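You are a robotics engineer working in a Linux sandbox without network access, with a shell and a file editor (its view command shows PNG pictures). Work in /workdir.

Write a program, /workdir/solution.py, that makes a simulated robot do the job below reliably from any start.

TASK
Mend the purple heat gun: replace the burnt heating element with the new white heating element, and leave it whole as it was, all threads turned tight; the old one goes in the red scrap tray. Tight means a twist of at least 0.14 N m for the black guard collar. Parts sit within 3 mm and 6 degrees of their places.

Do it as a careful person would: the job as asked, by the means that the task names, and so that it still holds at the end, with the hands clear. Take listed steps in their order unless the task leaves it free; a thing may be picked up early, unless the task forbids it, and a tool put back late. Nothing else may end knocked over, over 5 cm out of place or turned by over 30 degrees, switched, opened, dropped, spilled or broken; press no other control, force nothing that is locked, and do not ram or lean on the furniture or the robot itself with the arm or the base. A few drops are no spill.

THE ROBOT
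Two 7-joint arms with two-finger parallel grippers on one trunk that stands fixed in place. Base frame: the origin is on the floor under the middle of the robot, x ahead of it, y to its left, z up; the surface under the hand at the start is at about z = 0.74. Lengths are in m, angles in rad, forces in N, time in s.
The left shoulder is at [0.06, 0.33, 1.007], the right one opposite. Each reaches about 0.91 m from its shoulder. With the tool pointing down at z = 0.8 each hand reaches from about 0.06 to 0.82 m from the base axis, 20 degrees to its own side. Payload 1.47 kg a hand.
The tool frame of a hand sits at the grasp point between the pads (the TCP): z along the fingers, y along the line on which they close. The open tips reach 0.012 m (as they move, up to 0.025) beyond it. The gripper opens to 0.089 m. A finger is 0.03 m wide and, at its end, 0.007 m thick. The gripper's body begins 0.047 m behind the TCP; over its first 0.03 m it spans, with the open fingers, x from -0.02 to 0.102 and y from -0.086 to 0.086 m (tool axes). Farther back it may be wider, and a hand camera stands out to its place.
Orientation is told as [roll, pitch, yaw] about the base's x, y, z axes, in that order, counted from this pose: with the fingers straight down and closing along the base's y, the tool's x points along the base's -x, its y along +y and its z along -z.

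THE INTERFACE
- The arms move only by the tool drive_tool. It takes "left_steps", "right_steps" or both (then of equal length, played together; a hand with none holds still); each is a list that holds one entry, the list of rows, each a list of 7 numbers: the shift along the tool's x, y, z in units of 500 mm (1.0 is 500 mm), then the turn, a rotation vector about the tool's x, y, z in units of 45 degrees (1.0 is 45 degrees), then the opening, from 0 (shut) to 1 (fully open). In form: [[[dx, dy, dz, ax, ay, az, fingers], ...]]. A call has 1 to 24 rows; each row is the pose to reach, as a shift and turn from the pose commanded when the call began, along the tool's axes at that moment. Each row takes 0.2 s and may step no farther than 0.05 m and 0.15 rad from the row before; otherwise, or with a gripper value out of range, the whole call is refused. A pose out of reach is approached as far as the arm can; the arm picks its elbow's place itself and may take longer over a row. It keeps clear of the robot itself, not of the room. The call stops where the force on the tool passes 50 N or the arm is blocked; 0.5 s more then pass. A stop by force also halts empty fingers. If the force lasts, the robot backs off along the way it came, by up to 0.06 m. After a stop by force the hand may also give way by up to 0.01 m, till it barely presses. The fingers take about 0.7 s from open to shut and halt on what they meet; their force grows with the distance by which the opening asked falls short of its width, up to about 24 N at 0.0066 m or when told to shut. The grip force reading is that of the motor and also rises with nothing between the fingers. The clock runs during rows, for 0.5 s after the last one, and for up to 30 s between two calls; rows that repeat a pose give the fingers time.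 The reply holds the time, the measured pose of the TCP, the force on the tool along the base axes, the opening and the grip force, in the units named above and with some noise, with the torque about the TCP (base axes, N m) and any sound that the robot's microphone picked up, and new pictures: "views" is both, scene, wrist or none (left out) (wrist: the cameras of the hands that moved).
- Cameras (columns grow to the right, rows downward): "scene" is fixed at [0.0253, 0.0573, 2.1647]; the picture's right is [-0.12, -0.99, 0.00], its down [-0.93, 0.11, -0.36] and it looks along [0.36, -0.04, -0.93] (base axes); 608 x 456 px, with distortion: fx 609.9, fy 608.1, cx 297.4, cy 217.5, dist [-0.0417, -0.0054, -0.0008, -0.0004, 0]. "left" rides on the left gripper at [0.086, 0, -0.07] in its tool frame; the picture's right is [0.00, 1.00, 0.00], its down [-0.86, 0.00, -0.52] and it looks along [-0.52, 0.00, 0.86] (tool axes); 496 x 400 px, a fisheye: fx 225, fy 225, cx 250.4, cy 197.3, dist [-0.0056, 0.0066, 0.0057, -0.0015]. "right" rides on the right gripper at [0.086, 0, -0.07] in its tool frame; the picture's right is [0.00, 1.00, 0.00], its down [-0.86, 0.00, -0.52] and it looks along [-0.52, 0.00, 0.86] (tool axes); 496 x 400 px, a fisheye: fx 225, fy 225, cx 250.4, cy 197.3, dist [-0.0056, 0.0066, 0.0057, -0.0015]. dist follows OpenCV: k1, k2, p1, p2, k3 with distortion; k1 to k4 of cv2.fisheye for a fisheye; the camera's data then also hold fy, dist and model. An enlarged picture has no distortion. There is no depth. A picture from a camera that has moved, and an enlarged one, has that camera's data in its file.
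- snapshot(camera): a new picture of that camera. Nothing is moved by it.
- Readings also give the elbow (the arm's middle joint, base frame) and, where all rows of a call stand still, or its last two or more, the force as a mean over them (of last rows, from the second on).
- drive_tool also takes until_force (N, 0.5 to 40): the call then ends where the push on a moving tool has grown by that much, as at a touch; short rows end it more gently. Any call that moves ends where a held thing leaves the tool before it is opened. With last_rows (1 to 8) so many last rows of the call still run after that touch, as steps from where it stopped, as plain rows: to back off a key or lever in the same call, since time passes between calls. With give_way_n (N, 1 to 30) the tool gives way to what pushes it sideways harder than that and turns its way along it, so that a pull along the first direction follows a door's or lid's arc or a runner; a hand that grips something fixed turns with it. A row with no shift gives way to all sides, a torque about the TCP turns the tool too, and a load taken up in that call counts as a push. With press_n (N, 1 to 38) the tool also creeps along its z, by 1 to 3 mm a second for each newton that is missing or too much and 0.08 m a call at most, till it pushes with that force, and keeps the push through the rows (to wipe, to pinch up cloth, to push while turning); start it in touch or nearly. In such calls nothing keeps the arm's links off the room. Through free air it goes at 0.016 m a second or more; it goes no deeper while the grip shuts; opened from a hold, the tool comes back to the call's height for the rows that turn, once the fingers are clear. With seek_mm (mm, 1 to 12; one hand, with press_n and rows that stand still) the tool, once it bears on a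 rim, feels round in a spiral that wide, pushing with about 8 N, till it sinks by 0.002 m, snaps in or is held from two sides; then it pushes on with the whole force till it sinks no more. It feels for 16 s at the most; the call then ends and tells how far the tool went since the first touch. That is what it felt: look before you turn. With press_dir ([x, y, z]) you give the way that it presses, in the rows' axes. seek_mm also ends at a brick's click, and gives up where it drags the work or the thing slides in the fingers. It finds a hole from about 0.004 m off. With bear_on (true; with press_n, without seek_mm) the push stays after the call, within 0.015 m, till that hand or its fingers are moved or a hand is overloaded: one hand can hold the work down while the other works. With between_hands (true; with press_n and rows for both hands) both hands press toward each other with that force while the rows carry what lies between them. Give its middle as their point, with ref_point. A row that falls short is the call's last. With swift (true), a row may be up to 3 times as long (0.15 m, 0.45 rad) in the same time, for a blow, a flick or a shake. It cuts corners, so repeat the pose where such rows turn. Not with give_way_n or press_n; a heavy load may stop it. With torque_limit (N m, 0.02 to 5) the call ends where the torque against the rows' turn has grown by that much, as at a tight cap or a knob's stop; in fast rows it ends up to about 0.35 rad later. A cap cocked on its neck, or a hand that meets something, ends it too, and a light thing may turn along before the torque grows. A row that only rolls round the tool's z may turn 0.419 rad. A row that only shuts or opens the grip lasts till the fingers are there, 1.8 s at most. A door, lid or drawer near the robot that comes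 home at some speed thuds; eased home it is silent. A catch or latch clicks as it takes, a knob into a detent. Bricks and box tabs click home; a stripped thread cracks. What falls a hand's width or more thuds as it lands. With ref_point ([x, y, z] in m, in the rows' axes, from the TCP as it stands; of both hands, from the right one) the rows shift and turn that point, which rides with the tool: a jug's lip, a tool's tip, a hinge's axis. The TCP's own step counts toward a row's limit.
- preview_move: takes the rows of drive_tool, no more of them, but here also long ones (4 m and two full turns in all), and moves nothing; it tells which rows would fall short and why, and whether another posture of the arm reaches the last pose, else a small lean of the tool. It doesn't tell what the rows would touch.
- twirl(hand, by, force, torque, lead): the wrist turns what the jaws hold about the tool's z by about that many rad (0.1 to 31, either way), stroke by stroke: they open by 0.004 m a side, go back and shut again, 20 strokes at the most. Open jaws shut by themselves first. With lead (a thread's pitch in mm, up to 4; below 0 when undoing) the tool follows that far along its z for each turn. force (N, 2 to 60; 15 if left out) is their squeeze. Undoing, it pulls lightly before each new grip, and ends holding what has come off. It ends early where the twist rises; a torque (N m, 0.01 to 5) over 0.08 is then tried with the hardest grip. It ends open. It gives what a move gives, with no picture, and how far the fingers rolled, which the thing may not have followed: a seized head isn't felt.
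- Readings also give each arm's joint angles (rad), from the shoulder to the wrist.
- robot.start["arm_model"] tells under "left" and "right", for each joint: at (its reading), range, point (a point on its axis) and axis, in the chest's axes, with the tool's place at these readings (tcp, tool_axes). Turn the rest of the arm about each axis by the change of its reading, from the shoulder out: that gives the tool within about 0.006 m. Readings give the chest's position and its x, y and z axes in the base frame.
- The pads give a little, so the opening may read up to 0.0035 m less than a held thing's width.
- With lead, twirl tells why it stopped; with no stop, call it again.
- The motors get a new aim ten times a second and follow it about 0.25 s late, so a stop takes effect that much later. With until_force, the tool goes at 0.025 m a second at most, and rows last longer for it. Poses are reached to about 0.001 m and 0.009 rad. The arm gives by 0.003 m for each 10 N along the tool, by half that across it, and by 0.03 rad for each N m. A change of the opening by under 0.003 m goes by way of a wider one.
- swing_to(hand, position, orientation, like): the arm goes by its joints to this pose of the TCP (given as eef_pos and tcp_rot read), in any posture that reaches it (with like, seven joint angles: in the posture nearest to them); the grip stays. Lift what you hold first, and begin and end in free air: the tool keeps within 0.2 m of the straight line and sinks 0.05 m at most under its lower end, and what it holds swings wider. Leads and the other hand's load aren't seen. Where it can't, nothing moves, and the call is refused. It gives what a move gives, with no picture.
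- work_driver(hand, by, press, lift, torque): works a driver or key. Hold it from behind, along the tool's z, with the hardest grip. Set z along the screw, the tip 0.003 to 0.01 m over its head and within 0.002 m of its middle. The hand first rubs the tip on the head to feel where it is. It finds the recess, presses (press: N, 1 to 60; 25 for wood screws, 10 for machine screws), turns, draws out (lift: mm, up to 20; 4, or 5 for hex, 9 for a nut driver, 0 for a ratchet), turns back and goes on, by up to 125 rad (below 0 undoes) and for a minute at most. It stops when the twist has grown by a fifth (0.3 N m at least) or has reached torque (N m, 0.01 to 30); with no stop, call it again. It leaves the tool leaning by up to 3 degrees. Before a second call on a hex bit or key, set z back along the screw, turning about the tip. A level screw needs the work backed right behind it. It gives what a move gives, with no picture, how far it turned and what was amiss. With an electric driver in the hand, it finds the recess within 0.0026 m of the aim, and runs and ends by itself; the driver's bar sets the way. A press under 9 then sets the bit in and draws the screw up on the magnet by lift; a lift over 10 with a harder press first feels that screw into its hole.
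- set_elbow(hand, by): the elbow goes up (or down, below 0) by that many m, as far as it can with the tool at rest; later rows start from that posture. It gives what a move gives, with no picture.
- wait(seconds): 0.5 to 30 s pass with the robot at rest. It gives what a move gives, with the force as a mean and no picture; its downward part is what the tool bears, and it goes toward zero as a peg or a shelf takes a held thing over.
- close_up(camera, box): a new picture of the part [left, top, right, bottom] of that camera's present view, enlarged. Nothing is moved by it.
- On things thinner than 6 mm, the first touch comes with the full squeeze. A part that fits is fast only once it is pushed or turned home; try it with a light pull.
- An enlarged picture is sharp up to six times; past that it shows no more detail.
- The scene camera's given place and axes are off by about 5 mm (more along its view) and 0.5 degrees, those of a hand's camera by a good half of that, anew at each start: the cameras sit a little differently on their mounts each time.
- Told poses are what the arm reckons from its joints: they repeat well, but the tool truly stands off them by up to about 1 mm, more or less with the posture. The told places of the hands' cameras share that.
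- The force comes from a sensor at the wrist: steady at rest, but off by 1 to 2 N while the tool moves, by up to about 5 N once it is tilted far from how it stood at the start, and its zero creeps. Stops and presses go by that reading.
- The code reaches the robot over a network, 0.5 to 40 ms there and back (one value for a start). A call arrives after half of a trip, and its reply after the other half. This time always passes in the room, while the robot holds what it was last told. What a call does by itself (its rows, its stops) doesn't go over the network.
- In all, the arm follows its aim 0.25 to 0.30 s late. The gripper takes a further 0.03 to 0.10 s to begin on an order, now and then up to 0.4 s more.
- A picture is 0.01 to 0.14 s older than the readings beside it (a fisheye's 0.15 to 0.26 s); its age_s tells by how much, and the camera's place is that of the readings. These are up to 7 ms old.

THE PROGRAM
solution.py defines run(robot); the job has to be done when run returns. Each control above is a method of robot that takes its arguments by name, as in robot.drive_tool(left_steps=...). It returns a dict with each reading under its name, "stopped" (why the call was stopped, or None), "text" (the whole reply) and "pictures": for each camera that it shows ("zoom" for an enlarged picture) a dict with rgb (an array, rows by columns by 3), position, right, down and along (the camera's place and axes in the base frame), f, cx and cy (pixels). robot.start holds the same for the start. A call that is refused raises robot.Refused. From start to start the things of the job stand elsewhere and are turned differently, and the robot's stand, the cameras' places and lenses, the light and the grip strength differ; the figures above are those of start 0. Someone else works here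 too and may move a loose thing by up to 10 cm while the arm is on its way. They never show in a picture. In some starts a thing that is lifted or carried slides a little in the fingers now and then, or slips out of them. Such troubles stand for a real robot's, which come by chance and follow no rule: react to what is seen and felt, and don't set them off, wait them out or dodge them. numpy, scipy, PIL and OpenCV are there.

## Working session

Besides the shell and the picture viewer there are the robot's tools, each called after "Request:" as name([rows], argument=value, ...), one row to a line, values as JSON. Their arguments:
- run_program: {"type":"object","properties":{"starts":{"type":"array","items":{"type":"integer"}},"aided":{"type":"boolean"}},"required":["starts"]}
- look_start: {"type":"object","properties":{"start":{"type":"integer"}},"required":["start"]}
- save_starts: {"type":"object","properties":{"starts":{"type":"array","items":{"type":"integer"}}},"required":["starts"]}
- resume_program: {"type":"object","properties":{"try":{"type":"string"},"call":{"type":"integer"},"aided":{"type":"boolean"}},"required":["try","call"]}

Start 0 reads:
time_s: 0.0
left_eef_pos: [0.3798, 0.0947, 1.1113]
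left_tcp_rot: [0.0, 0.0, 0.0]
left_contact_force: [0.0, 0.0, 0.0]
left_torque: [0.0, 0.0, 0.0]
left_opening: 0.0888
left_grip_force: 0.0
left_joint angles: [0.674, -0.264, -0.033, 1.901, -0.009, 1.504, -2.499]
left_elbow: [0.041, 0.347, 1.3039]
right_eef_pos: [0.3702, -0.2767, 1.0998]
right_tcp_rot: [0.002, -0.002, 0.0]
right_contact_force: [0.0, 0.0, 0.0]
right_torque: [0.0, 0.0, 0.0]
right_opening: 0.0888
right_grip_force: 0.1
right_joint angles: [1.279, -0.817, -0.679, 2.129, -0.478, 1.688, -2.428]
right_elbow: [0.038, -0.517, 1.2369]
chest position: [0.0, 0.0, 1.007]
chest axes: [[1.0, -0.0002, 0.0], [0.0002, 1.0, 0.0], [0.0, 0.0, 1.0]]
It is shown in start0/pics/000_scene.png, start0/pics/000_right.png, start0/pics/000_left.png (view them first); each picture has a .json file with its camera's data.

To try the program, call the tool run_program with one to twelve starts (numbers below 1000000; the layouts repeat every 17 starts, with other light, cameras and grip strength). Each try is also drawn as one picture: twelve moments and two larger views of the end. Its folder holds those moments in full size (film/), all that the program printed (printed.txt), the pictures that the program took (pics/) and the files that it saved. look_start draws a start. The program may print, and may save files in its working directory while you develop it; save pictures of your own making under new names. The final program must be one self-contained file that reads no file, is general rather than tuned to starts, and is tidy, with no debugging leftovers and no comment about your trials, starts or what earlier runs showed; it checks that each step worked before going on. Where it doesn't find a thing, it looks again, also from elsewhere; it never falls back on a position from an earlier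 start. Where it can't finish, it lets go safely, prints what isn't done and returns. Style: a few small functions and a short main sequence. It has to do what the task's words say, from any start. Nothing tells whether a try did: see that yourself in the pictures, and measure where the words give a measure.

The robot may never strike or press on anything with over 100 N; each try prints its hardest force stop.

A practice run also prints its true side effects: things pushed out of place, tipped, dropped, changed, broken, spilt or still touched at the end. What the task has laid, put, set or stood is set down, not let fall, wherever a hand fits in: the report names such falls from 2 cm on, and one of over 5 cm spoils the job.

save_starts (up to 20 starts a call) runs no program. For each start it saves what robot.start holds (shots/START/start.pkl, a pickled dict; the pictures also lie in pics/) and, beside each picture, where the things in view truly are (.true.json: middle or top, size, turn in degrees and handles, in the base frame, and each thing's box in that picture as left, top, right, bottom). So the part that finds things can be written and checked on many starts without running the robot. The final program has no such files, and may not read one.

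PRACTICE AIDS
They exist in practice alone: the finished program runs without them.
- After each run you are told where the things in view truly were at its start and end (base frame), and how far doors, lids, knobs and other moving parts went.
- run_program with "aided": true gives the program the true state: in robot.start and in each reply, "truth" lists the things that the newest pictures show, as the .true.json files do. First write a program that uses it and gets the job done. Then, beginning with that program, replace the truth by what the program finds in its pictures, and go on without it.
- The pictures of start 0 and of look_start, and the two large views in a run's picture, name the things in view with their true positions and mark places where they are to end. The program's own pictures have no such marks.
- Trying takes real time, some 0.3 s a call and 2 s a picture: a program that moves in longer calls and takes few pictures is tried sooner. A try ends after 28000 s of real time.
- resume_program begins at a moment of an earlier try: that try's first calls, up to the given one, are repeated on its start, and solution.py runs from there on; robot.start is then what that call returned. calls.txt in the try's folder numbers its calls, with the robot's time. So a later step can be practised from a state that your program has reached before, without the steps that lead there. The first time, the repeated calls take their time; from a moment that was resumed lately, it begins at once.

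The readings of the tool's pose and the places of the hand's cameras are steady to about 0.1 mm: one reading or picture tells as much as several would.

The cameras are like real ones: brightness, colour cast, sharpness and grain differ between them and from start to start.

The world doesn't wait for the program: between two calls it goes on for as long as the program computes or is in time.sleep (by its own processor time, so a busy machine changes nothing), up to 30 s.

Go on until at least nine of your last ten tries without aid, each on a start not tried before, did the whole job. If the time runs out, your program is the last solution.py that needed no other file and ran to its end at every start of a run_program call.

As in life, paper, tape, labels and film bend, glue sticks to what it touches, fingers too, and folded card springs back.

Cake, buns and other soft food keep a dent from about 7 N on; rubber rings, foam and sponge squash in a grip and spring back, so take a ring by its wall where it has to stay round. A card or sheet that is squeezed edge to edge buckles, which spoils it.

```bash
cd /workdir; ls -laR . | head -50; cat start0/pics/*.json; nproc; free -g; python3 -c "import cv2, scipy, numpy; print(cv2.__version__, scipy.__version__, numpy.__version__)"
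```

```text
.:
total 16
drwxr-xr-x  4 agent agent 4096 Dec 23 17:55 .
drwxr-xr-x 22 root  root  4096 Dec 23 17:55 ..
drwxr-xr-x  2 agent agent 4096 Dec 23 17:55 pics
drwxr-xr-x  3 agent agent 4096 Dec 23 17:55 start0

./pics:
total 8
drwxr-xr-x 2 agent agent 4096 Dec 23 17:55 .
drwxr-xr-x 4 agent agent 4096 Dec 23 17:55 ..

./start0:
total 12
drwxr-xr-x 3 agent agent 4096 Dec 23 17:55 .
drwxr-xr-x 4 agent agent 4096 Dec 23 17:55 ..
drwxr-xr-x 2 agent agent 4096 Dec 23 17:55 pics

./start0/pics:
total 948
drwxr-xr-x 2 agent agent   4096 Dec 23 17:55 .
drwxr-xr-x 3 agent agent   4096 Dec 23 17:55 ..
-rw-r--r-- 1 agent agent    273 Jan  1  1970 000_left.json
-rw-r--r-- 1 agent agent 295755 Jan  1  1970 000_left.png
-rw-r--r-- 1 agent agent    269 Jan  1  1970 000_right.json
-rw-r--r-- 1 agent agent 295801 Jan  1  1970 000_right.png
-rw-r--r-- 1 agent agent    279 Jan  1  1970 000_scene.json
-rw-r--r-- 1 agent agent 351568 Jan  1  1970 000_scene.png
{"position": [0.2936, 0.0946, 1.1815], "right": [0.0014, 1.0, 0.0001], "down": [0.8551, -0.0013, 0.5184], "along": [0.5184, -0.0007, -0.8551], "f": 225.0, "cx": 250.4, "cy": 197.3, "fy": 225.0, "dist": [-0.0056, 0.0066, 0.0057, -0.0015], "model": "fisheye", "age_s": 0.181}{"position": [0.2853, -0.2769, 1.1694], "right": [0.0005, 1.0, 0.0018], "down": [0.8542, -0.0013, 0.52], "along": [0.52, 0.0013, -0.8542], "f": 225.0, "cx": 250.4, "cy": 197.3, "fy": 225.0, "dist": [-0.0056, 0.0066, 0.0057, -0.0015], "model": "fisheye", "age_s": 0.239}{"position": [0.0253, 0.0573, 2.1647], "right": [-0.1207, -0.9927, 0.0], "down": [-0.9268, 0.1127, -0.3582], "along": [0.3556, -0.0432, -0.9336], "f": 609.9, "cx": 297.4, "cy": 217.5, "fy": 608.1, "dist": [-0.0417, -0.0054, -0.0008, -0.0004, 0], "model": "radial", "age_s": 0.04}2
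               total        used        free      shared  buff/cache   available
Mem:               3           0           3           0           0           3
Swap:              0           0           0
4.12.0 1.16.1 2.3.5
```

View /workdir/start0/pics/000_scene.png

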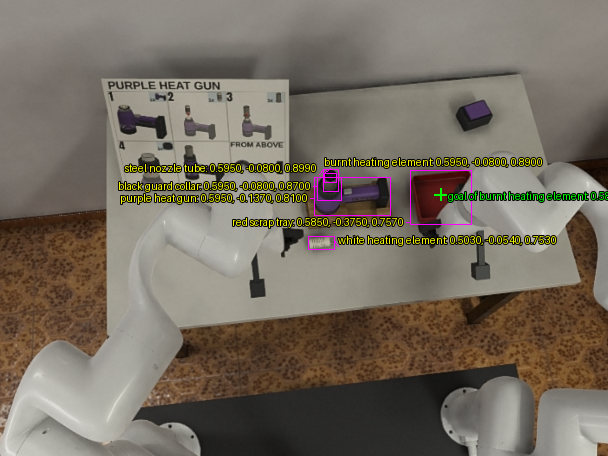

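View /workdir/start0/pics/000_right.png

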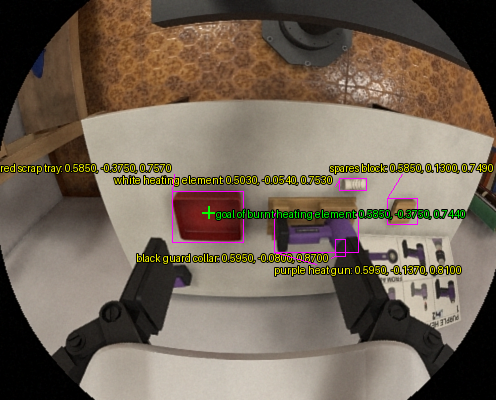

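View /workdir/start0/pics/000_left.png

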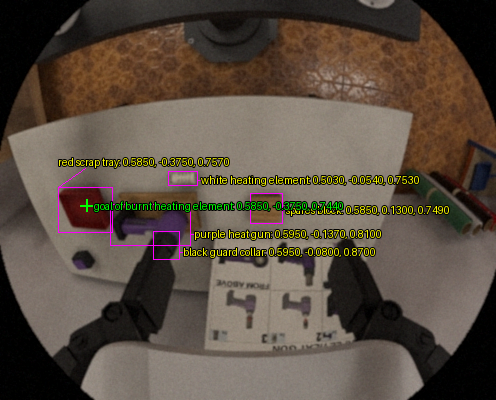

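Request:
save_starts(starts=[0,1,2,3,4,5,6,7,8,9,10,11,12,13,14,15,16])

```text
shots/0: start.pkl, pics/000_scene.true.json, pics/000_right.true.json, pics/000_left.true.json
shots/1: start.pkl, pics/000_scene.true.json, pics/000_right.true.json, pics/000_left.true.json
shots/2: start.pkl, pics/000_scene.true.json, pics/000_right.true.json, pics/000_left.true.json
shots/3: start.pkl, pics/000_scene.true.json, pics/000_right.true.json, pics/000_left.true.json
shots/4: start.pkl, pics/000_scene.true.json, pics/000_right.true.json, pics/000_left.true.json
shots/5: start.pkl, pics/000_scene.true.json, pics/000_right.true.json, pics/000_left.true.json
shots/6: start.pkl, pics/000_scene.true.json, pics/000_right.true.json, pics/000_left.true.json
shots/7: start.pkl, pics/000_scene.true.json, pics/000_right.true.json, pics/000_left.true.json
shots/8: start.pkl, pics/000_scene.true.json, pics/000_right.true.json, pics/000_left.true.json
shots/9: start.pkl, pics/000_scene.true.json, pics/000_right.true.json, pics/000_left.true.json
shots/10: start.pkl, pics/000_scene.true.json, pics/000_right.true.json, pics/000_left.true.json
shots/11: start.pkl, pics/000_scene.true.json, pics/000_right.true.json, pics/000_left.true.json
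shots/12: start.pkl, pics/000_scene.true.json, pics/000_right.true.json, pics/000_left.true.json
shots/13: start.pkl, pics/000_scene.true.json, pics/000_right.true.json, pics/000_left.true.json
shots/14: start.pkl, pics/000_scene.true.json, pics/000_right.true.json, pics/000_left.true.json
shots/15: start.pkl, pics/000_scene.true.json, pics/000_right.true.json, pics/000_left.true.json
shots/16: start.pkl, pics/000_scene.true.json, pics/000_right.true.json, pics/000_left.true.json
```

```bash
cd /workdir; ls shots/0 shots/0/pics; cat shots/0/pics/000_scene.true.json; echo; python3 -c "
import pickle
d=pickle.load(open('shots/0/start.pkl','rb'))
for k,v in d.items():
    if k=='pictures':
        for c,p in v.items(): print(c,{kk:(vv if kk!='rgb' else vv.shape) for kk,vv in p.items()})
    else: print(k,repr(v))
"
```

```text
shots/0:
pics
start.pkl

shots/0/pics:
000_left.json
000_left.png
000_left.true.json
000_right.json
000_right.png
000_right.true.json
000_scene.json
000_scene.png
000_scene.true.json
{"time_s": 0.0, "things": [{"name": "steel nozzle tube", "centre": [0.595, -0.08, 0.899], "size": [0.041, 0.041, 0.066], "yaw": -90.0, "tilt": 0, "foot_top_z": [0.866, 0.932], "box": [323, 169, 338, 191]}, {"name": "white heating element", "centre": [0.503, -0.054, 0.753], "size": [0.026, 0.026, 0.061], "yaw": -177.0, "tilt": 90, "foot_top_z": [0.74, 0.766], "box": [308, 236, 334, 249]}, {"name": "black guard collar", "centre": [0.595, -0.08, 0.87], "size": [0.054, 0.054, 0.03], "yaw": -90.0, "tilt": 0, "foot_top_z": [0.855, 0.885], "box": [317, 177, 341, 200]}, {"name": "burnt heating element", "centre": [0.595, -0.08, 0.89], "size": [0.026, 0.026, 0.061], "yaw": -90.0, "tilt": 0, "foot_top_z": [0.859, 0.92], "box": [324, 173, 336, 182]}, {"name": "red scrap tray", "top":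 [0.585, -0.375, 0.744], "size": [0.14, 0.11], "yaw": -90.0}, {"name": "purple heat gun", "centre": [0.595, -0.137, 0.81], "size": [0.175, 0.062, 0.12], "yaw": -90.0, "tilt": 0, "foot_top_z": [0.75, 0.87], "box": [314, 177, 390, 215]}, {"name": "spares block", "centre": [0.585, 0.13, 0.749], "size": [0.07, 0.07, 0.018], "yaw": -90.0, "tilt": 0, "foot_top_z": [0.74, 0.758]}, {"name": "red scrap tray", "centre": [0.585, -0.375, 0.757], "size": [0.15, 0.12, 0.035], "yaw": -90.0, "tilt": 0, "foot_top_z": [0.74, 0.775], "box": [410, 170, 471, 224]}]}
stopped None
text 'time_s: 0.0\nleft_eef_pos: [0.3798, 0.0947, 1.1113]\nleft_tcp_rot: [0.0, 0.0, 0.0]\nleft_contact_force: [0.0, 0.0, 0.0]\nleft_torque: [0.0, 0.0, 0.0]\nleft_opening: 0.0888\nleft_grip_force: 0.0\nleft_joint angles: [0.674, -0.264, -0.033, 1.901, -0.009, 1.504, -2.499]\nleft_elbow: [0.041, 0.347, 1.3039]\nright_eef_pos: [0.3702, -0.2767, 1.0998]\nright_tcp_rot: [0.002, -0.002, 0.0]\nright_contact_force: [0.0, 0.0, 0.0]\nright_torque: [0.0, 0.0, 0.0]\nright_opening: 0.0888\nright_grip_force: 0.1\nright_joint angles: [1.279, -0.817, -0.679, 2.129, -0.478, 1.688, -2.428]\nright_elbow: [0.038, -0.517, 1.2369]\nchest position: [0.0, 0.0, 1.007]\nchest axes: [[1.0, -0.0002, 0.0], [0.0002, 1.0, 0.0], [0.0, 0.0, 1.0]]'
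time_s 0.0
left_eef_pos [0.3798, 0.0947, 1.1113]
left_tcp_rot [0.0, 0.0, 0.0]
left_contact_force [0.0, 0.0, 0.0]
left_torque [0.0, 0.0, 0.0]
left_opening 0.0888
left_grip_force 0.0
left_joint angles [0.674, -0.264, -0.033, 1.901, -0.009, 1.504, -2.499]
left_elbow [0.041, 0.347, 1.3039]
right_eef_pos [0.3702, -0.2767, 1.0998]
right_tcp_rot [0.002, -0.002, 0.0]
right_contact_force [0.0, 0.0, 0.0]
right_torque [0.0, 0.0, 0.0]
right_opening 0.0888
right_grip_force 0.1
right_joint angles [1.279, -0.817, -0.679, 2.129, -0.478, 1.688, -2.428]
right_elbow [0.038, -0.517, 1.2369]
chest position [0.0, 0.0, 1.007]
chest axes [[1.0, -0.0002, 0.0], [0.0002, 1.0, 0.0], [0.0, 0.0, 1.0]]
scene {'position': array([0.0253, 0.0573, 2.1647]), 'right': array([-0.1207, -0.9927,  0.    ]), 'down': array([-0.9268,  0.1127, -0.3582]), 'along': array([ 0.3556, -0.0432, -0.9336]), 'f': 609.9, 'cx': 297.4, 'cy': 217.5, 'fy': 608.1, 'dist': array([-0.0417, -0.0054, -0.0008, -0.0004,  0.    ]), 'model': 'radial', 'age_s': 0.04, 'rgb': (456, 608, 3)}
right {'position': array([ 0.2853, -0.2769,  1.1694]), 'right': array([5.0e-04, 1.0e+00, 1.8e-03]), 'down': array([ 0.8542, -0.0013,  0.52  ]), 'along': array([ 0.52  ,  0.0013, -0.8542]), 'f': 225.0, 'cx': 250.4, 'cy': 197.3, 'fy': 225.0, 'dist': array([-0.0056,  0.0066,  0.0057, -0.0015]), 'model': 'fisheye', 'age_s': 0.239, 'rgb': (400, 496, 3)}
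left {'position': array([0.2936, 0.0946, 1.1815]), 'right': array([1.4e-03, 1.0e+00, 1.0e-04]), 'down': array([ 0.8551, -0.0013,  0.5184]), 'along': array([ 5.184e-01, -7.000e-04, -8.551e-01]), 'f': 225.0, 'cx': 250.4, 'cy': 197.3, 'fy': 225.0, 'dist': array([-0.0056,  0.0066,  0.0057, -0.0015]), 'model': 'fisheye', 'age_s': 0.181, 'rgb': (400, 496, 3)}
arm_model {'left': {'at': [0.67335, -0.26424, -0.03264, 1.90154, -0.00855, 1.50395, -2.49966], 'range': [[-3.05433, 3.05433], [-2.02458, 2.05949], [-3.05433, 3.05433], [-0.05236, 3.15905], [-3.05433, 3.05433], [-1.65806, 3.10669], [-3.05433, 3.05433]], 'point': [[0.06, 0.33, 0.0], [0.06, 0.33, 0.0], [0.0002, 0.3777, 0.2828], [0.0408, 0.3475, 0.2965], [0.319, 0.1402, 0.3511], [0.319, 0.1402, 0.3511], [0.3799, 0.0947, 0.2541]], 'axis': [[0.0, 0.0, -1.0], [0.6236, 0.7818, 0.0], [0.2042, -0.1629, -0.9653], [0.5986, 0.801, -0.0085], [-0.7989, 0.5977, 0.0665], [0.5991, 0.8007, 0.0], [-0.0002, 0.0002, 1.0]], 'slides': [False, False, False, False, False, False, False], 'tcp': [0.3799, 0.0946, 0.1043], 'tool_axes': [[-1.0, 0.0004, -0.0002], [0.0004, 1.0, -0.0002], [0.0002, -0.0002, -1.0]]}, 'right': {'at': [1.27915, -0.81699, -0.67806, 2.1293, -0.47892, 1.68704, -2.42845], 'range': [[-3.05433, 3.05433], [-2.02458, 2.05949], [-3.05433, 3.05433], [-0.05236, 3.15905], [-3.05433, 3.05433], [-1.65806, 3.10669], [-3.05433, 3.05433]], 'point': [[0.06, -0.33, 0.0], [0.06, -0.33, 0.0], [-0.0014, -0.5346, 0.2006], [0.0382, -0.5173, 0.2304], [0.3124, -0.327, 0.3394], [0.3124, -0.327, 0.3394], [0.3701, -0.2771, 0.2426]], 'axis': [[0.0, 0.0, 1.0], [-0.9578, 0.2876, 0.0], [-0.2096, -0.6982, 0.6845], [-0.6224, 0.6352, 0.4573], [0.7506, 0.65, 0.1188], [-0.6546, 0.756, -0.0003], [0.0023, 0.0016, -1.0]], 'slides': [False, False, False, False, False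, False, False], 'tcp': [0.3705, -0.2768, 0.0928], 'tool_axes': [[-1.0, -0.0005, -0.0023], [-0.0005, 1.0, 0.0016], [0.0023, 0.0016, -1.0]]}}
```

```bash
cd /workdir; python3 -c "
import json,glob
for s in range(17):
    seen={}
    for c in ['scene','left','right']:
        d=json.load(open(f'shots/{s}/pics/000_{c}.true.json'))
        things=d if isinstance(d,list) else d.get('things',d)
        for t in things:
            seen.setdefault(t['name'],t)
    print(s)
    for n,t in seen.items(): print('   ',{k:v for k,v in t.items() if k!='box'})
"
```

```text
0
    {'name': 'steel nozzle tube', 'centre': [0.595, -0.08, 0.899], 'size': [0.041, 0.041, 0.066], 'yaw': -90.0, 'tilt': 0, 'foot_top_z': [0.866, 0.932]}
    {'name': 'white heating element', 'centre': [0.503, -0.054, 0.753], 'size': [0.026, 0.026, 0.061], 'yaw': -177.0, 'tilt': 90, 'foot_top_z': [0.74, 0.766]}
    {'name': 'black guard collar', 'centre': [0.595, -0.08, 0.87], 'size': [0.054, 0.054, 0.03], 'yaw': -90.0, 'tilt': 0, 'foot_top_z': [0.855, 0.885]}
    {'name': 'burnt heating element', 'centre': [0.595, -0.08, 0.89], 'size': [0.026, 0.026, 0.061], 'yaw': -90.0, 'tilt': 0, 'foot_top_z': [0.859, 0.92]}
    {'name': 'red scrap tray', 'top': [0.585, -0.375, 0.744], 'size': [0.14, 0.11], 'yaw': -90.0}
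    {'name': 'purple heat gun', 'centre': [0.595, -0.137, 0.81], 'size': [0.175, 0.062, 0.12], 'yaw': -90.0, 'tilt': 0, 'foot_top_z': [0.75, 0.87]}
    {'name': 'spares block', 'centre': [0.585, 0.13, 0.749], 'size': [0.07, 0.07, 0.018], 'yaw': -90.0, 'tilt': 0, 'foot_top_z': [0.74, 0.758]}
1
    {'name': 'steel nozzle tube', 'centre': [0.545, 0.02, 0.899], 'size': [0.041, 0.041, 0.066], 'yaw': -90.0, 'tilt': 0, 'foot_top_z': [0.866, 0.932]}
    {'name': 'white heating element', 'centre': [0.429, -0.053, 0.753], 'size': [0.026, 0.026, 0.061], 'yaw': -174.0, 'tilt': 90, 'foot_top_z': [0.74, 0.766]}
    {'name': 'black guard collar', 'centre': [0.545, 0.02, 0.87], 'size': [0.054, 0.054, 0.03], 'yaw': -90.0, 'tilt': 0, 'foot_top_z': [0.855, 0.885]}
    {'name': 'burnt heating element', 'centre': [0.545, 0.02, 0.89], 'size': [0.026, 0.026, 0.061], 'yaw': -90.0, 'tilt': 0, 'foot_top_z': [0.859, 0.92]}
    {'name': 'red scrap tray', 'top': [0.535, -0.275, 0.744], 'size': [0.14, 0.11], 'yaw': -90.0}
    {'name': 'purple heat gun', 'centre': [0.545, -0.037, 0.81], 'size': [0.175, 0.062, 0.12], 'yaw': -90.0, 'tilt': 0, 'foot_top_z': [0.75, 0.87]}
    {'name': 'spares block', 'centre': [0.535, 0.23, 0.749], 'size': [0.07, 0.07, 0.018], 'yaw': -90.0, 'tilt': 0, 'foot_top_z': [0.74, 0.758]}
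2
    {'name': 'steel nozzle tube', 'centre': [0.545, 0.07, 0.899], 'size': [0.041, 0.041, 0.066], 'yaw': -90.0, 'tilt': 0, 'foot_top_z': [0.866, 0.932]}
    {'name': 'white heating element', 'centre': [0.359, 0.208, 0.753], 'size': [0.026, 0.026, 0.061], 'yaw': 89.0, 'tilt': 90, 'foot_top_z': [0.74, 0.766]}
    {'name': 'black guard collar', 'centre': [0.545, 0.07, 0.87], 'size': [0.054, 0.054, 0.03], 'yaw': -90.0, 'tilt': 0, 'foot_top_z': [0.855, 0.885]}
    {'name': 'burnt heating element', 'centre': [0.545, 0.07, 0.89], 'size': [0.026, 0.026, 0.061], 'yaw': -90.0, 'tilt': 0, 'foot_top_z': [0.859, 0.92]}
    {'name': 'red scrap tray', 'top': [0.535, -0.225, 0.744], 'size': [0.14, 0.11], 'yaw': -90.0}
    {'name': 'purple heat gun', 'centre': [0.545, 0.013, 0.81], 'size': [0.175, 0.062, 0.12], 'yaw': -90.0, 'tilt': 0, 'foot_top_z': [0.75, 0.87]}
    {'name': 'spares block', 'centre': [0.535, 0.28, 0.749], 'size': [0.07, 0.07, 0.018], 'yaw': -90.0, 'tilt': 0, 'foot_top_z': [0.74, 0.758]}
3
    {'name': 'steel nozzle tube', 'centre': [0.645, 0.07, 0.899], 'size': [0.041, 0.041, 0.066], 'yaw': -90.0, 'tilt': 0, 'foot_top_z': [0.866, 0.932]}
    {'name': 'white heating element', 'centre': [0.53, 0.375, 0.753], 'size': [0.026, 0.026, 0.061], 'yaw': 3.0, 'tilt': 90, 'foot_top_z': [0.74, 0.766]}
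    {'name': 'black guard collar', 'centre': [0.645, 0.07, 0.87], 'size': [0.054, 0.054, 0.03], 'yaw': -90.0, 'tilt': 0, 'foot_top_z': [0.855, 0.885]}
    {'name': 'burnt heating element', 'centre': [0.645, 0.07, 0.89], 'size': [0.026, 0.026, 0.061], 'yaw': -90.0, 'tilt': 0, 'foot_top_z': [0.859, 0.92]}
    {'name': 'red scrap tray', 'top': [0.635, -0.225, 0.744], 'size': [0.14, 0.11], 'yaw': -90.0}
    {'name': 'spares block', 'centre': [0.635, 0.28, 0.749], 'size': [0.07, 0.07, 0.018], 'yaw': -90.0, 'tilt': 0, 'foot_top_z': [0.74, 0.758]}
4
    {'name': 'steel nozzle tube', 'centre': [0.495, -0.08, 0.899], 'size': [0.041, 0.041, 0.066], 'yaw': -90.0, 'tilt': 0, 'foot_top_z': [0.866, 0.932]}
    {'name': 'white heating element', 'centre': [0.387, -0.164, 0.753], 'size': [0.026, 0.026, 0.061], 'yaw': -82.0, 'tilt': 90, 'foot_top_z': [0.74, 0.766]}
    {'name': 'black guard collar', 'centre': [0.495, -0.08, 0.87], 'size': [0.054, 0.054, 0.03], 'yaw': -90.0, 'tilt': 0, 'foot_top_z': [0.855, 0.885]}
    {'name': 'burnt heating element', 'centre': [0.495, -0.08, 0.89], 'size': [0.026, 0.026, 0.061], 'yaw': -90.0, 'tilt': 0, 'foot_top_z': [0.859, 0.92]}
    {'name': 'red scrap tray', 'top': [0.485, -0.375, 0.744], 'size': [0.14, 0.11], 'yaw': -90.0}
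    {'name': 'purple heat gun', 'centre': [0.495, -0.137, 0.81], 'size': [0.175, 0.062, 0.12], 'yaw': -90.0, 'tilt': 0, 'foot_top_z': [0.75, 0.87]}
    {'name': 'spares block', 'centre': [0.485, 0.13, 0.749], 'size': [0.07, 0.07, 0.018], 'yaw': -90.0, 'tilt': 0, 'foot_top_z': [0.74, 0.758]}
    {'name': 'heat gun leaflet', 'centre': [0.688, 0.071, 0.873], 'size': [0.42, 0.193, 0.265], 'yaw': -91.0, 'tilt': 0, 'foot_top_z': [0.74, 1.005]}
5
    {'name': 'steel nozzle tube', 'centre': [0.545, -0.03, 0.899], 'size': [0.041, 0.041, 0.066], 'yaw': -90.0, 'tilt': 0, 'foot_top_z': [0.866, 0.932]}
    {'name': 'white heating element', 'centre': [0.438, -0.104, 0.753], 'size': [0.026, 0.026, 0.061], 'yaw': 20.0, 'tilt': 90, 'foot_top_z': [0.74, 0.766]}
    {'name': 'black guard collar', 'centre': [0.545, -0.03, 0.87], 'size': [0.054, 0.054, 0.03], 'yaw': -90.0, 'tilt': 0, 'foot_top_z': [0.855, 0.885]}
    {'name': 'burnt heating element', 'centre': [0.545, -0.03, 0.89], 'size': [0.026, 0.026, 0.061], 'yaw': -90.0, 'tilt': 0, 'foot_top_z': [0.859, 0.92]}
    {'name': 'red scrap tray', 'top': [0.535, -0.325, 0.744], 'size': [0.14, 0.11], 'yaw': -90.0}
    {'name': 'purple heat gun', 'centre': [0.545, -0.087, 0.81], 'size': [0.175, 0.062, 0.12], 'yaw': -90.0, 'tilt': 0, 'foot_top_z': [0.75, 0.87]}
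    {'name': 'spares block', 'centre': [0.535, 0.18, 0.749], 'size': [0.07, 0.07, 0.018], 'yaw': -90.0, 'tilt': 0, 'foot_top_z': [0.74, 0.758]}
6
    {'name': 'steel nozzle tube', 'centre': [0.545, -0.03, 0.899], 'size': [0.041, 0.041, 0.066], 'yaw': -90.0, 'tilt': 0, 'foot_top_z': [0.866, 0.932]}
    {'name': 'white heating element', 'centre': [0.552, 0.113, 0.753], 'size': [0.026, 0.026, 0.061], 'yaw': 106.0, 'tilt': 90, 'foot_top_z': [0.74, 0.766]}
    {'name': 'black guard collar', 'centre': [0.545, -0.03, 0.87], 'size': [0.054, 0.054, 0.03], 'yaw': -90.0, 'tilt': 0, 'foot_top_z': [0.855, 0.885]}
    {'name': 'burnt heating element', 'centre': [0.545, -0.03, 0.89], 'size': [0.026, 0.026, 0.061], 'yaw': -90.0, 'tilt': 0, 'foot_top_z': [0.859, 0.92]}
    {'name': 'red scrap tray', 'top': [0.535, -0.325, 0.744], 'size': [0.14, 0.11], 'yaw': -90.0}
    {'name': 'purple heat gun', 'centre': [0.545, -0.087, 0.81], 'size': [0.175, 0.062, 0.12], 'yaw': -90.0, 'tilt': 0, 'foot_top_z': [0.75, 0.87]}
    {'name': 'spares block', 'centre': [0.535, 0.18, 0.749], 'size': [0.07, 0.07, 0.018], 'yaw': -90.0, 'tilt': 0, 'foot_top_z': [0.74, 0.758]}
7
    {'name': 'steel nozzle tube', 'centre': [0.595, -0.03, 0.899], 'size': [0.041, 0.041, 0.066], 'yaw': -90.0, 'tilt': 0, 'foot_top_z': [0.866, 0.932]}
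    {'name': 'white heating element', 'centre': [0.671, 0.193, 0.753], 'size': [0.026, 0.026, 0.061], 'yaw': 47.0, 'tilt': 90, 'foot_top_z': [0.74, 0.766]}
    {'name': 'black guard collar', 'centre': [0.595, -0.03, 0.87], 'size': [0.054, 0.054, 0.03], 'yaw': -90.0, 'tilt': 0, 'foot_top_z': [0.855, 0.885]}
    {'name': 'burnt heating element', 'centre': [0.595, -0.03, 0.89], 'size': [0.026, 0.026, 0.061], 'yaw': -90.0, 'tilt': 0, 'foot_top_z': [0.859, 0.92]}
    {'name': 'red scrap tray', 'top': [0.585, -0.325, 0.744], 'size': [0.14, 0.11], 'yaw': -90.0}
    {'name': 'spares block', 'centre': [0.585, 0.18, 0.749], 'size': [0.07, 0.07, 0.018], 'yaw': -90.0, 'tilt': 0, 'foot_top_z': [0.74, 0.758]}
    {'name': 'purple heat gun', 'centre': [0.595, -0.087, 0.81], 'size': [0.175, 0.062, 0.12], 'yaw': -90.0, 'tilt': 0, 'foot_top_z': [0.75, 0.87]}
8
    {'name': 'steel nozzle tube', 'centre': [0.595, 0.02, 0.899], 'size': [0.041, 0.041, 0.066], 'yaw': -90.0, 'tilt': 0, 'foot_top_z': [0.866, 0.932]}
    {'name': 'white heating element', 'centre': [0.449, 0.008, 0.753], 'size': [0.026, 0.026, 0.061], 'yaw': 141.0, 'tilt': 90, 'foot_top_z': [0.74, 0.766]}
    {'name': 'black guard collar', 'centre': [0.595, 0.02, 0.87], 'size': [0.054, 0.054, 0.03], 'yaw': -90.0, 'tilt': 0, 'foot_top_z': [0.855, 0.885]}
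    {'name': 'burnt heating element', 'centre': [0.595, 0.02, 0.89], 'size': [0.026, 0.026, 0.061], 'yaw': -90.0, 'tilt': 0, 'foot_top_z': [0.859, 0.92]}
    {'name': 'red scrap tray', 'top': [0.585, -0.275, 0.744], 'size': [0.14, 0.11], 'yaw': -90.0}
    {'name': 'purple heat gun', 'centre': [0.595, -0.037, 0.81], 'size': [0.175, 0.062, 0.12], 'yaw': -90.0, 'tilt': 0, 'foot_top_z': [0.75, 0.87]}
    {'name': 'spares block', 'centre': [0.585, 0.23, 0.749], 'size': [0.07, 0.07, 0.018], 'yaw': -90.0, 'tilt': 0, 'foot_top_z': [0.74, 0.758]}
9
    {'name': 'steel nozzle tube', 'centre': [0.495, 0.07, 0.899], 'size': [0.041, 0.041, 0.066], 'yaw': -90.0, 'tilt': 0, 'foot_top_z': [0.866, 0.932]}
    {'name': 'white heating element', 'centre': [0.517, 0.187, 0.753], 'size': [0.026, 0.026, 0.061], 'yaw': -107.0, 'tilt': 90, 'foot_top_z': [0.737, 0.769]}
    {'name': 'black guard collar', 'centre': [0.495, 0.07, 0.87], 'size': [0.054, 0.054, 0.03], 'yaw': -90.0, 'tilt': 0, 'foot_top_z': [0.855, 0.885]}
    {'name': 'burnt heating element', 'centre': [0.495, 0.07, 0.89], 'size': [0.026, 0.026, 0.061], 'yaw': -90.0, 'tilt': 0, 'foot_top_z': [0.859, 0.92]}
    {'name': 'red scrap tray', 'top': [0.485, -0.225, 0.744], 'size': [0.14, 0.11], 'yaw': -90.0}
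    {'name': 'purple heat gun', 'centre': [0.495, 0.013, 0.81], 'size': [0.175, 0.062, 0.12], 'yaw': -90.0, 'tilt': 0, 'foot_top_z': [0.75, 0.87]}
    {'name': 'spares block', 'centre': [0.485, 0.28, 0.749], 'size': [0.07, 0.07, 0.018], 'yaw': -90.0, 'tilt': 0, 'foot_top_z': [0.74, 0.758]}
    {'name': 'heat gun leaflet', 'centre': [0.674, 0.233, 0.873], 'size': [0.42, 0.193, 0.265], 'yaw': -92.0, 'tilt': 0, 'foot_top_z': [0.74, 1.005]}
    {'name': 'black tool battery', 'centre': [0.705, -0.35, 0.766], 'size': [0.076, 0.056, 0.052], 'yaw': -76.0, 'tilt': 0, 'foot_top_z': [0.74, 0.792]}
10
    {'name': 'steel nozzle tube', 'centre': [0.595, 0.07, 0.899], 'size': [0.041, 0.041, 0.066], 'yaw': -90.0, 'tilt': 0, 'foot_top_z': [0.866, 0.932]}
    {'name': 'white heating element', 'centre': [0.392, 0.207, 0.753], 'size': [0.026, 0.026, 0.061], 'yaw': -27.0, 'tilt': 90, 'foot_top_z': [0.74, 0.766]}
    {'name': 'black guard collar', 'centre': [0.595, 0.07, 0.87], 'size': [0.054, 0.054, 0.03], 'yaw': -90.0, 'tilt': 0, 'foot_top_z': [0.855, 0.885]}
    {'name': 'burnt heating element', 'centre': [0.595, 0.07, 0.89], 'size': [0.026, 0.026, 0.061], 'yaw': -90.0, 'tilt': 0, 'foot_top_z': [0.859, 0.92]}
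    {'name': 'red scrap tray', 'top': [0.585, -0.225, 0.744], 'size': [0.14, 0.11], 'yaw': -90.0}
    {'name': 'spares block', 'centre': [0.585, 0.28, 0.749], 'size': [0.07, 0.07, 0.018], 'yaw': -90.0, 'tilt': 0, 'foot_top_z': [0.74, 0.758]}
    {'name': 'purple heat gun', 'centre': [0.595, 0.014, 0.81], 'size': [0.175, 0.062, 0.12], 'yaw': -90.0, 'tilt': 0, 'foot_top_z': [0.75, 0.87]}
11
    {'name': 'steel nozzle tube', 'centre': [0.595, -0.08, 0.899], 'size': [0.041, 0.041, 0.066], 'yaw': -90.0, 'tilt': 0, 'foot_top_z': [0.866, 0.932]}
    {'name': 'white heating element', 'centre': [0.727, -0.121, 0.753], 'size': [0.026, 0.026, 0.061], 'yaw': -52.0, 'tilt': 90, 'foot_top_z': [0.74, 0.766]}
    {'name': 'black guard collar', 'centre': [0.595, -0.08, 0.87], 'size': [0.054, 0.054, 0.03], 'yaw': -90.0, 'tilt': 0, 'foot_top_z': [0.855, 0.885]}
    {'name': 'burnt heating element', 'centre': [0.595, -0.08, 0.89], 'size': [0.026, 0.026, 0.061], 'yaw': -90.0, 'tilt': 0, 'foot_top_z': [0.859, 0.92]}
    {'name': 'red scrap tray', 'top': [0.585, -0.375, 0.744], 'size': [0.14, 0.11], 'yaw': -90.0}
    {'name': 'purple heat gun', 'centre': [0.595, -0.137, 0.81], 'size': [0.175, 0.062, 0.12], 'yaw': -90.0, 'tilt': 0, 'foot_top_z': [0.75, 0.87]}
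    {'name': 'spares block', 'centre': [0.585, 0.13, 0.749], 'size': [0.07, 0.07, 0.018], 'yaw': -90.0, 'tilt': 0, 'foot_top_z': [0.74, 0.758]}
12
    {'name': 'steel nozzle tube', 'centre': [0.545, -0.03, 0.899], 'size': [0.041, 0.041, 0.066], 'yaw': -90.0, 'tilt': 0, 'foot_top_z': [0.866, 0.932]}
    {'name': 'white heating element', 'centre': [0.537, 0.281, 0.753], 'size': [0.026, 0.026, 0.061], 'yaw': -28.0, 'tilt': 90, 'foot_top_z': [0.74, 0.766]}
    {'name': 'black guard collar', 'centre': [0.545, -0.03, 0.87], 'size': [0.054, 0.054, 0.03], 'yaw': -90.0, 'tilt': 0, 'foot_top_z': [0.855, 0.885]}
    {'name': 'burnt heating element', 'centre': [0.545, -0.03, 0.89], 'size': [0.026, 0.026, 0.061], 'yaw': -90.0, 'tilt': 0, 'foot_top_z': [0.859, 0.92]}
    {'name': 'red scrap tray', 'top': [0.535, -0.325, 0.744], 'size': [0.14, 0.11], 'yaw': -90.0}
    {'name': 'purple heat gun', 'centre': [0.545, -0.087, 0.81], 'size': [0.175, 0.062, 0.12], 'yaw': -90.0, 'tilt': 0, 'foot_top_z': [0.75, 0.87]}
    {'name': 'spares block', 'centre': [0.535, 0.18, 0.749], 'size': [0.07, 0.07, 0.018], 'yaw': -90.0, 'tilt': 0, 'foot_top_z': [0.74, 0.758]}
    {'name': 'heat gun leaflet', 'centre': [0.75, 0.126, 0.873], 'size': [0.42, 0.193, 0.265], 'yaw': -91.0, 'tilt': 0, 'foot_top_z': [0.74, 1.005]}
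13
    {'name': 'steel nozzle tube', 'centre': [0.545, -0.03, 0.899], 'size': [0.041, 0.041, 0.066], 'yaw': -90.0, 'tilt': 0, 'foot_top_z': [0.866, 0.932]}
    {'name': 'white heating element', 'centre': [0.605, 0.202, 0.753], 'size': [0.026, 0.026, 0.061], 'yaw': -14.0, 'tilt': 90, 'foot_top_z': [0.74, 0.766]}
    {'name': 'black guard collar', 'centre': [0.545, -0.03, 0.87], 'size': [0.054, 0.054, 0.03], 'yaw': -90.0, 'tilt': 0, 'foot_top_z': [0.855, 0.885]}
    {'name': 'red scrap tray', 'top': [0.535, -0.325, 0.744], 'size': [0.14, 0.11], 'yaw': -90.0}
    {'name': 'spares block', 'centre': [0.535, 0.18, 0.749], 'size': [0.07, 0.07, 0.018], 'yaw': -90.0, 'tilt': 0, 'foot_top_z': [0.74, 0.758]}
    {'name': 'purple heat gun', 'centre': [0.545, -0.087, 0.81], 'size': [0.175, 0.062, 0.12], 'yaw': -90.0, 'tilt': 0, 'foot_top_z': [0.75, 0.87]}
14
    {'name': 'steel nozzle tube', 'centre': [0.595, 0.12, 0.899], 'size': [0.041, 0.041, 0.066], 'yaw': -90.0, 'tilt': 0, 'foot_top_z': [0.866, 0.932]}
    {'name': 'white heating element', 'centre': [0.423, 0.183, 0.753], 'size': [0.026, 0.026, 0.061], 'yaw': -102.0, 'tilt': 90, 'foot_top_z': [0.74, 0.766]}
    {'name': 'black guard collar', 'centre': [0.595, 0.12, 0.87], 'size': [0.054, 0.054, 0.03], 'yaw': -90.0, 'tilt': 0, 'foot_top_z': [0.855, 0.885]}
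    {'name': 'burnt heating element', 'centre': [0.595, 0.12, 0.89], 'size': [0.026, 0.026, 0.061], 'yaw': -90.0, 'tilt': 0, 'foot_top_z': [0.859, 0.92]}
    {'name': 'red scrap tray', 'top': [0.585, -0.175, 0.744], 'size': [0.14, 0.11], 'yaw': -90.0}
    {'name': 'purple heat gun', 'centre': [0.595, 0.063, 0.81], 'size': [0.175, 0.062, 0.12], 'yaw': -90.0, 'tilt': 0, 'foot_top_z': [0.75, 0.87]}
    {'name': 'spares block', 'centre': [0.585, 0.33, 0.749], 'size': [0.07, 0.07, 0.018], 'yaw': -90.0, 'tilt': 0, 'foot_top_z': [0.74, 0.758]}
15
    {'name': 'steel nozzle tube', 'centre': [0.545, 0.02, 0.899], 'size': [0.041, 0.041, 0.066], 'yaw': -90.0, 'tilt': 0, 'foot_top_z': [0.866, 0.932]}
    {'name': 'white heating element', 'centre': [0.423, 0.24, 0.753], 'size': [0.026, 0.026, 0.061], 'yaw': -55.0, 'tilt': 90, 'foot_top_z': [0.737, 0.769]}
    {'name': 'black guard collar', 'centre': [0.545, 0.02, 0.87], 'size': [0.054, 0.054, 0.03], 'yaw': -90.0, 'tilt': 0, 'foot_top_z': [0.855, 0.885]}
    {'name': 'burnt heating element', 'centre': [0.545, 0.02, 0.89], 'size': [0.026, 0.026, 0.061], 'yaw': -90.0, 'tilt': 0, 'foot_top_z': [0.859, 0.92]}
    {'name': 'red scrap tray', 'top': [0.535, -0.275, 0.744], 'size': [0.14, 0.11], 'yaw': -90.0}
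    {'name': 'purple heat gun', 'centre': [0.545, -0.037, 0.81], 'size': [0.175, 0.062, 0.12], 'yaw': -90.0, 'tilt': 0, 'foot_top_z': [0.75, 0.87]}
    {'name': 'spares block', 'centre': [0.516, 0.239, 0.749], 'size': [0.07, 0.07, 0.018], 'yaw': -61.0, 'tilt': 0, 'foot_top_z': [0.74, 0.758]}
    {'name': 'heat gun leaflet', 'centre': [0.736, 0.284, 0.873], 'size': [0.42, 0.193, 0.265], 'yaw': -90.0, 'tilt': 0, 'foot_top_z': [0.74, 1.005]}
16
    {'name': 'steel nozzle tube', 'centre': [0.645, -0.03, 0.899], 'size': [0.041, 0.041, 0.066], 'yaw': -90.0, 'tilt': 0, 'foot_top_z': [0.866, 0.932]}
    {'name': 'white heating element', 'centre': [0.592, 0.27, 0.753], 'size': [0.026, 0.026, 0.061], 'yaw': -44.0, 'tilt': 90, 'foot_top_z': [0.74, 0.766]}
    {'name': 'black guard collar', 'centre': [0.645, -0.03, 0.87], 'size': [0.054, 0.054, 0.03], 'yaw': -90.0, 'tilt': 0, 'foot_top_z': [0.855, 0.885]}
    {'name': 'burnt heating element', 'centre': [0.645, -0.03, 0.89], 'size': [0.026, 0.026, 0.061], 'yaw': -90.0, 'tilt': 0, 'foot_top_z': [0.859, 0.92]}
    {'name': 'red scrap tray', 'top': [0.635, -0.325, 0.744], 'size': [0.14, 0.11], 'yaw': -90.0}
    {'name': 'purple heat gun', 'centre': [0.645, -0.087, 0.81], 'size': [0.175, 0.062, 0.12], 'yaw': -90.0, 'tilt': 0, 'foot_top_z': [0.75, 0.87]}
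```

```bash
cd /workdir; mkdir -p dev; python3 -c "
from PIL import Image
ims=[Image.open(f'shots/{s}/pics/000_scene.png') for s in range(17)]
for k in range(3):
    W=Image.new('RGB',(608*3,456*2))
    for i,im in enumerate(ims[k*6:k*6+6]): W.paste(im,((i%3)*608,(i//3)*456))
    W.save(f'dev/m{k}.png')
"
```

```text
(no output)
```

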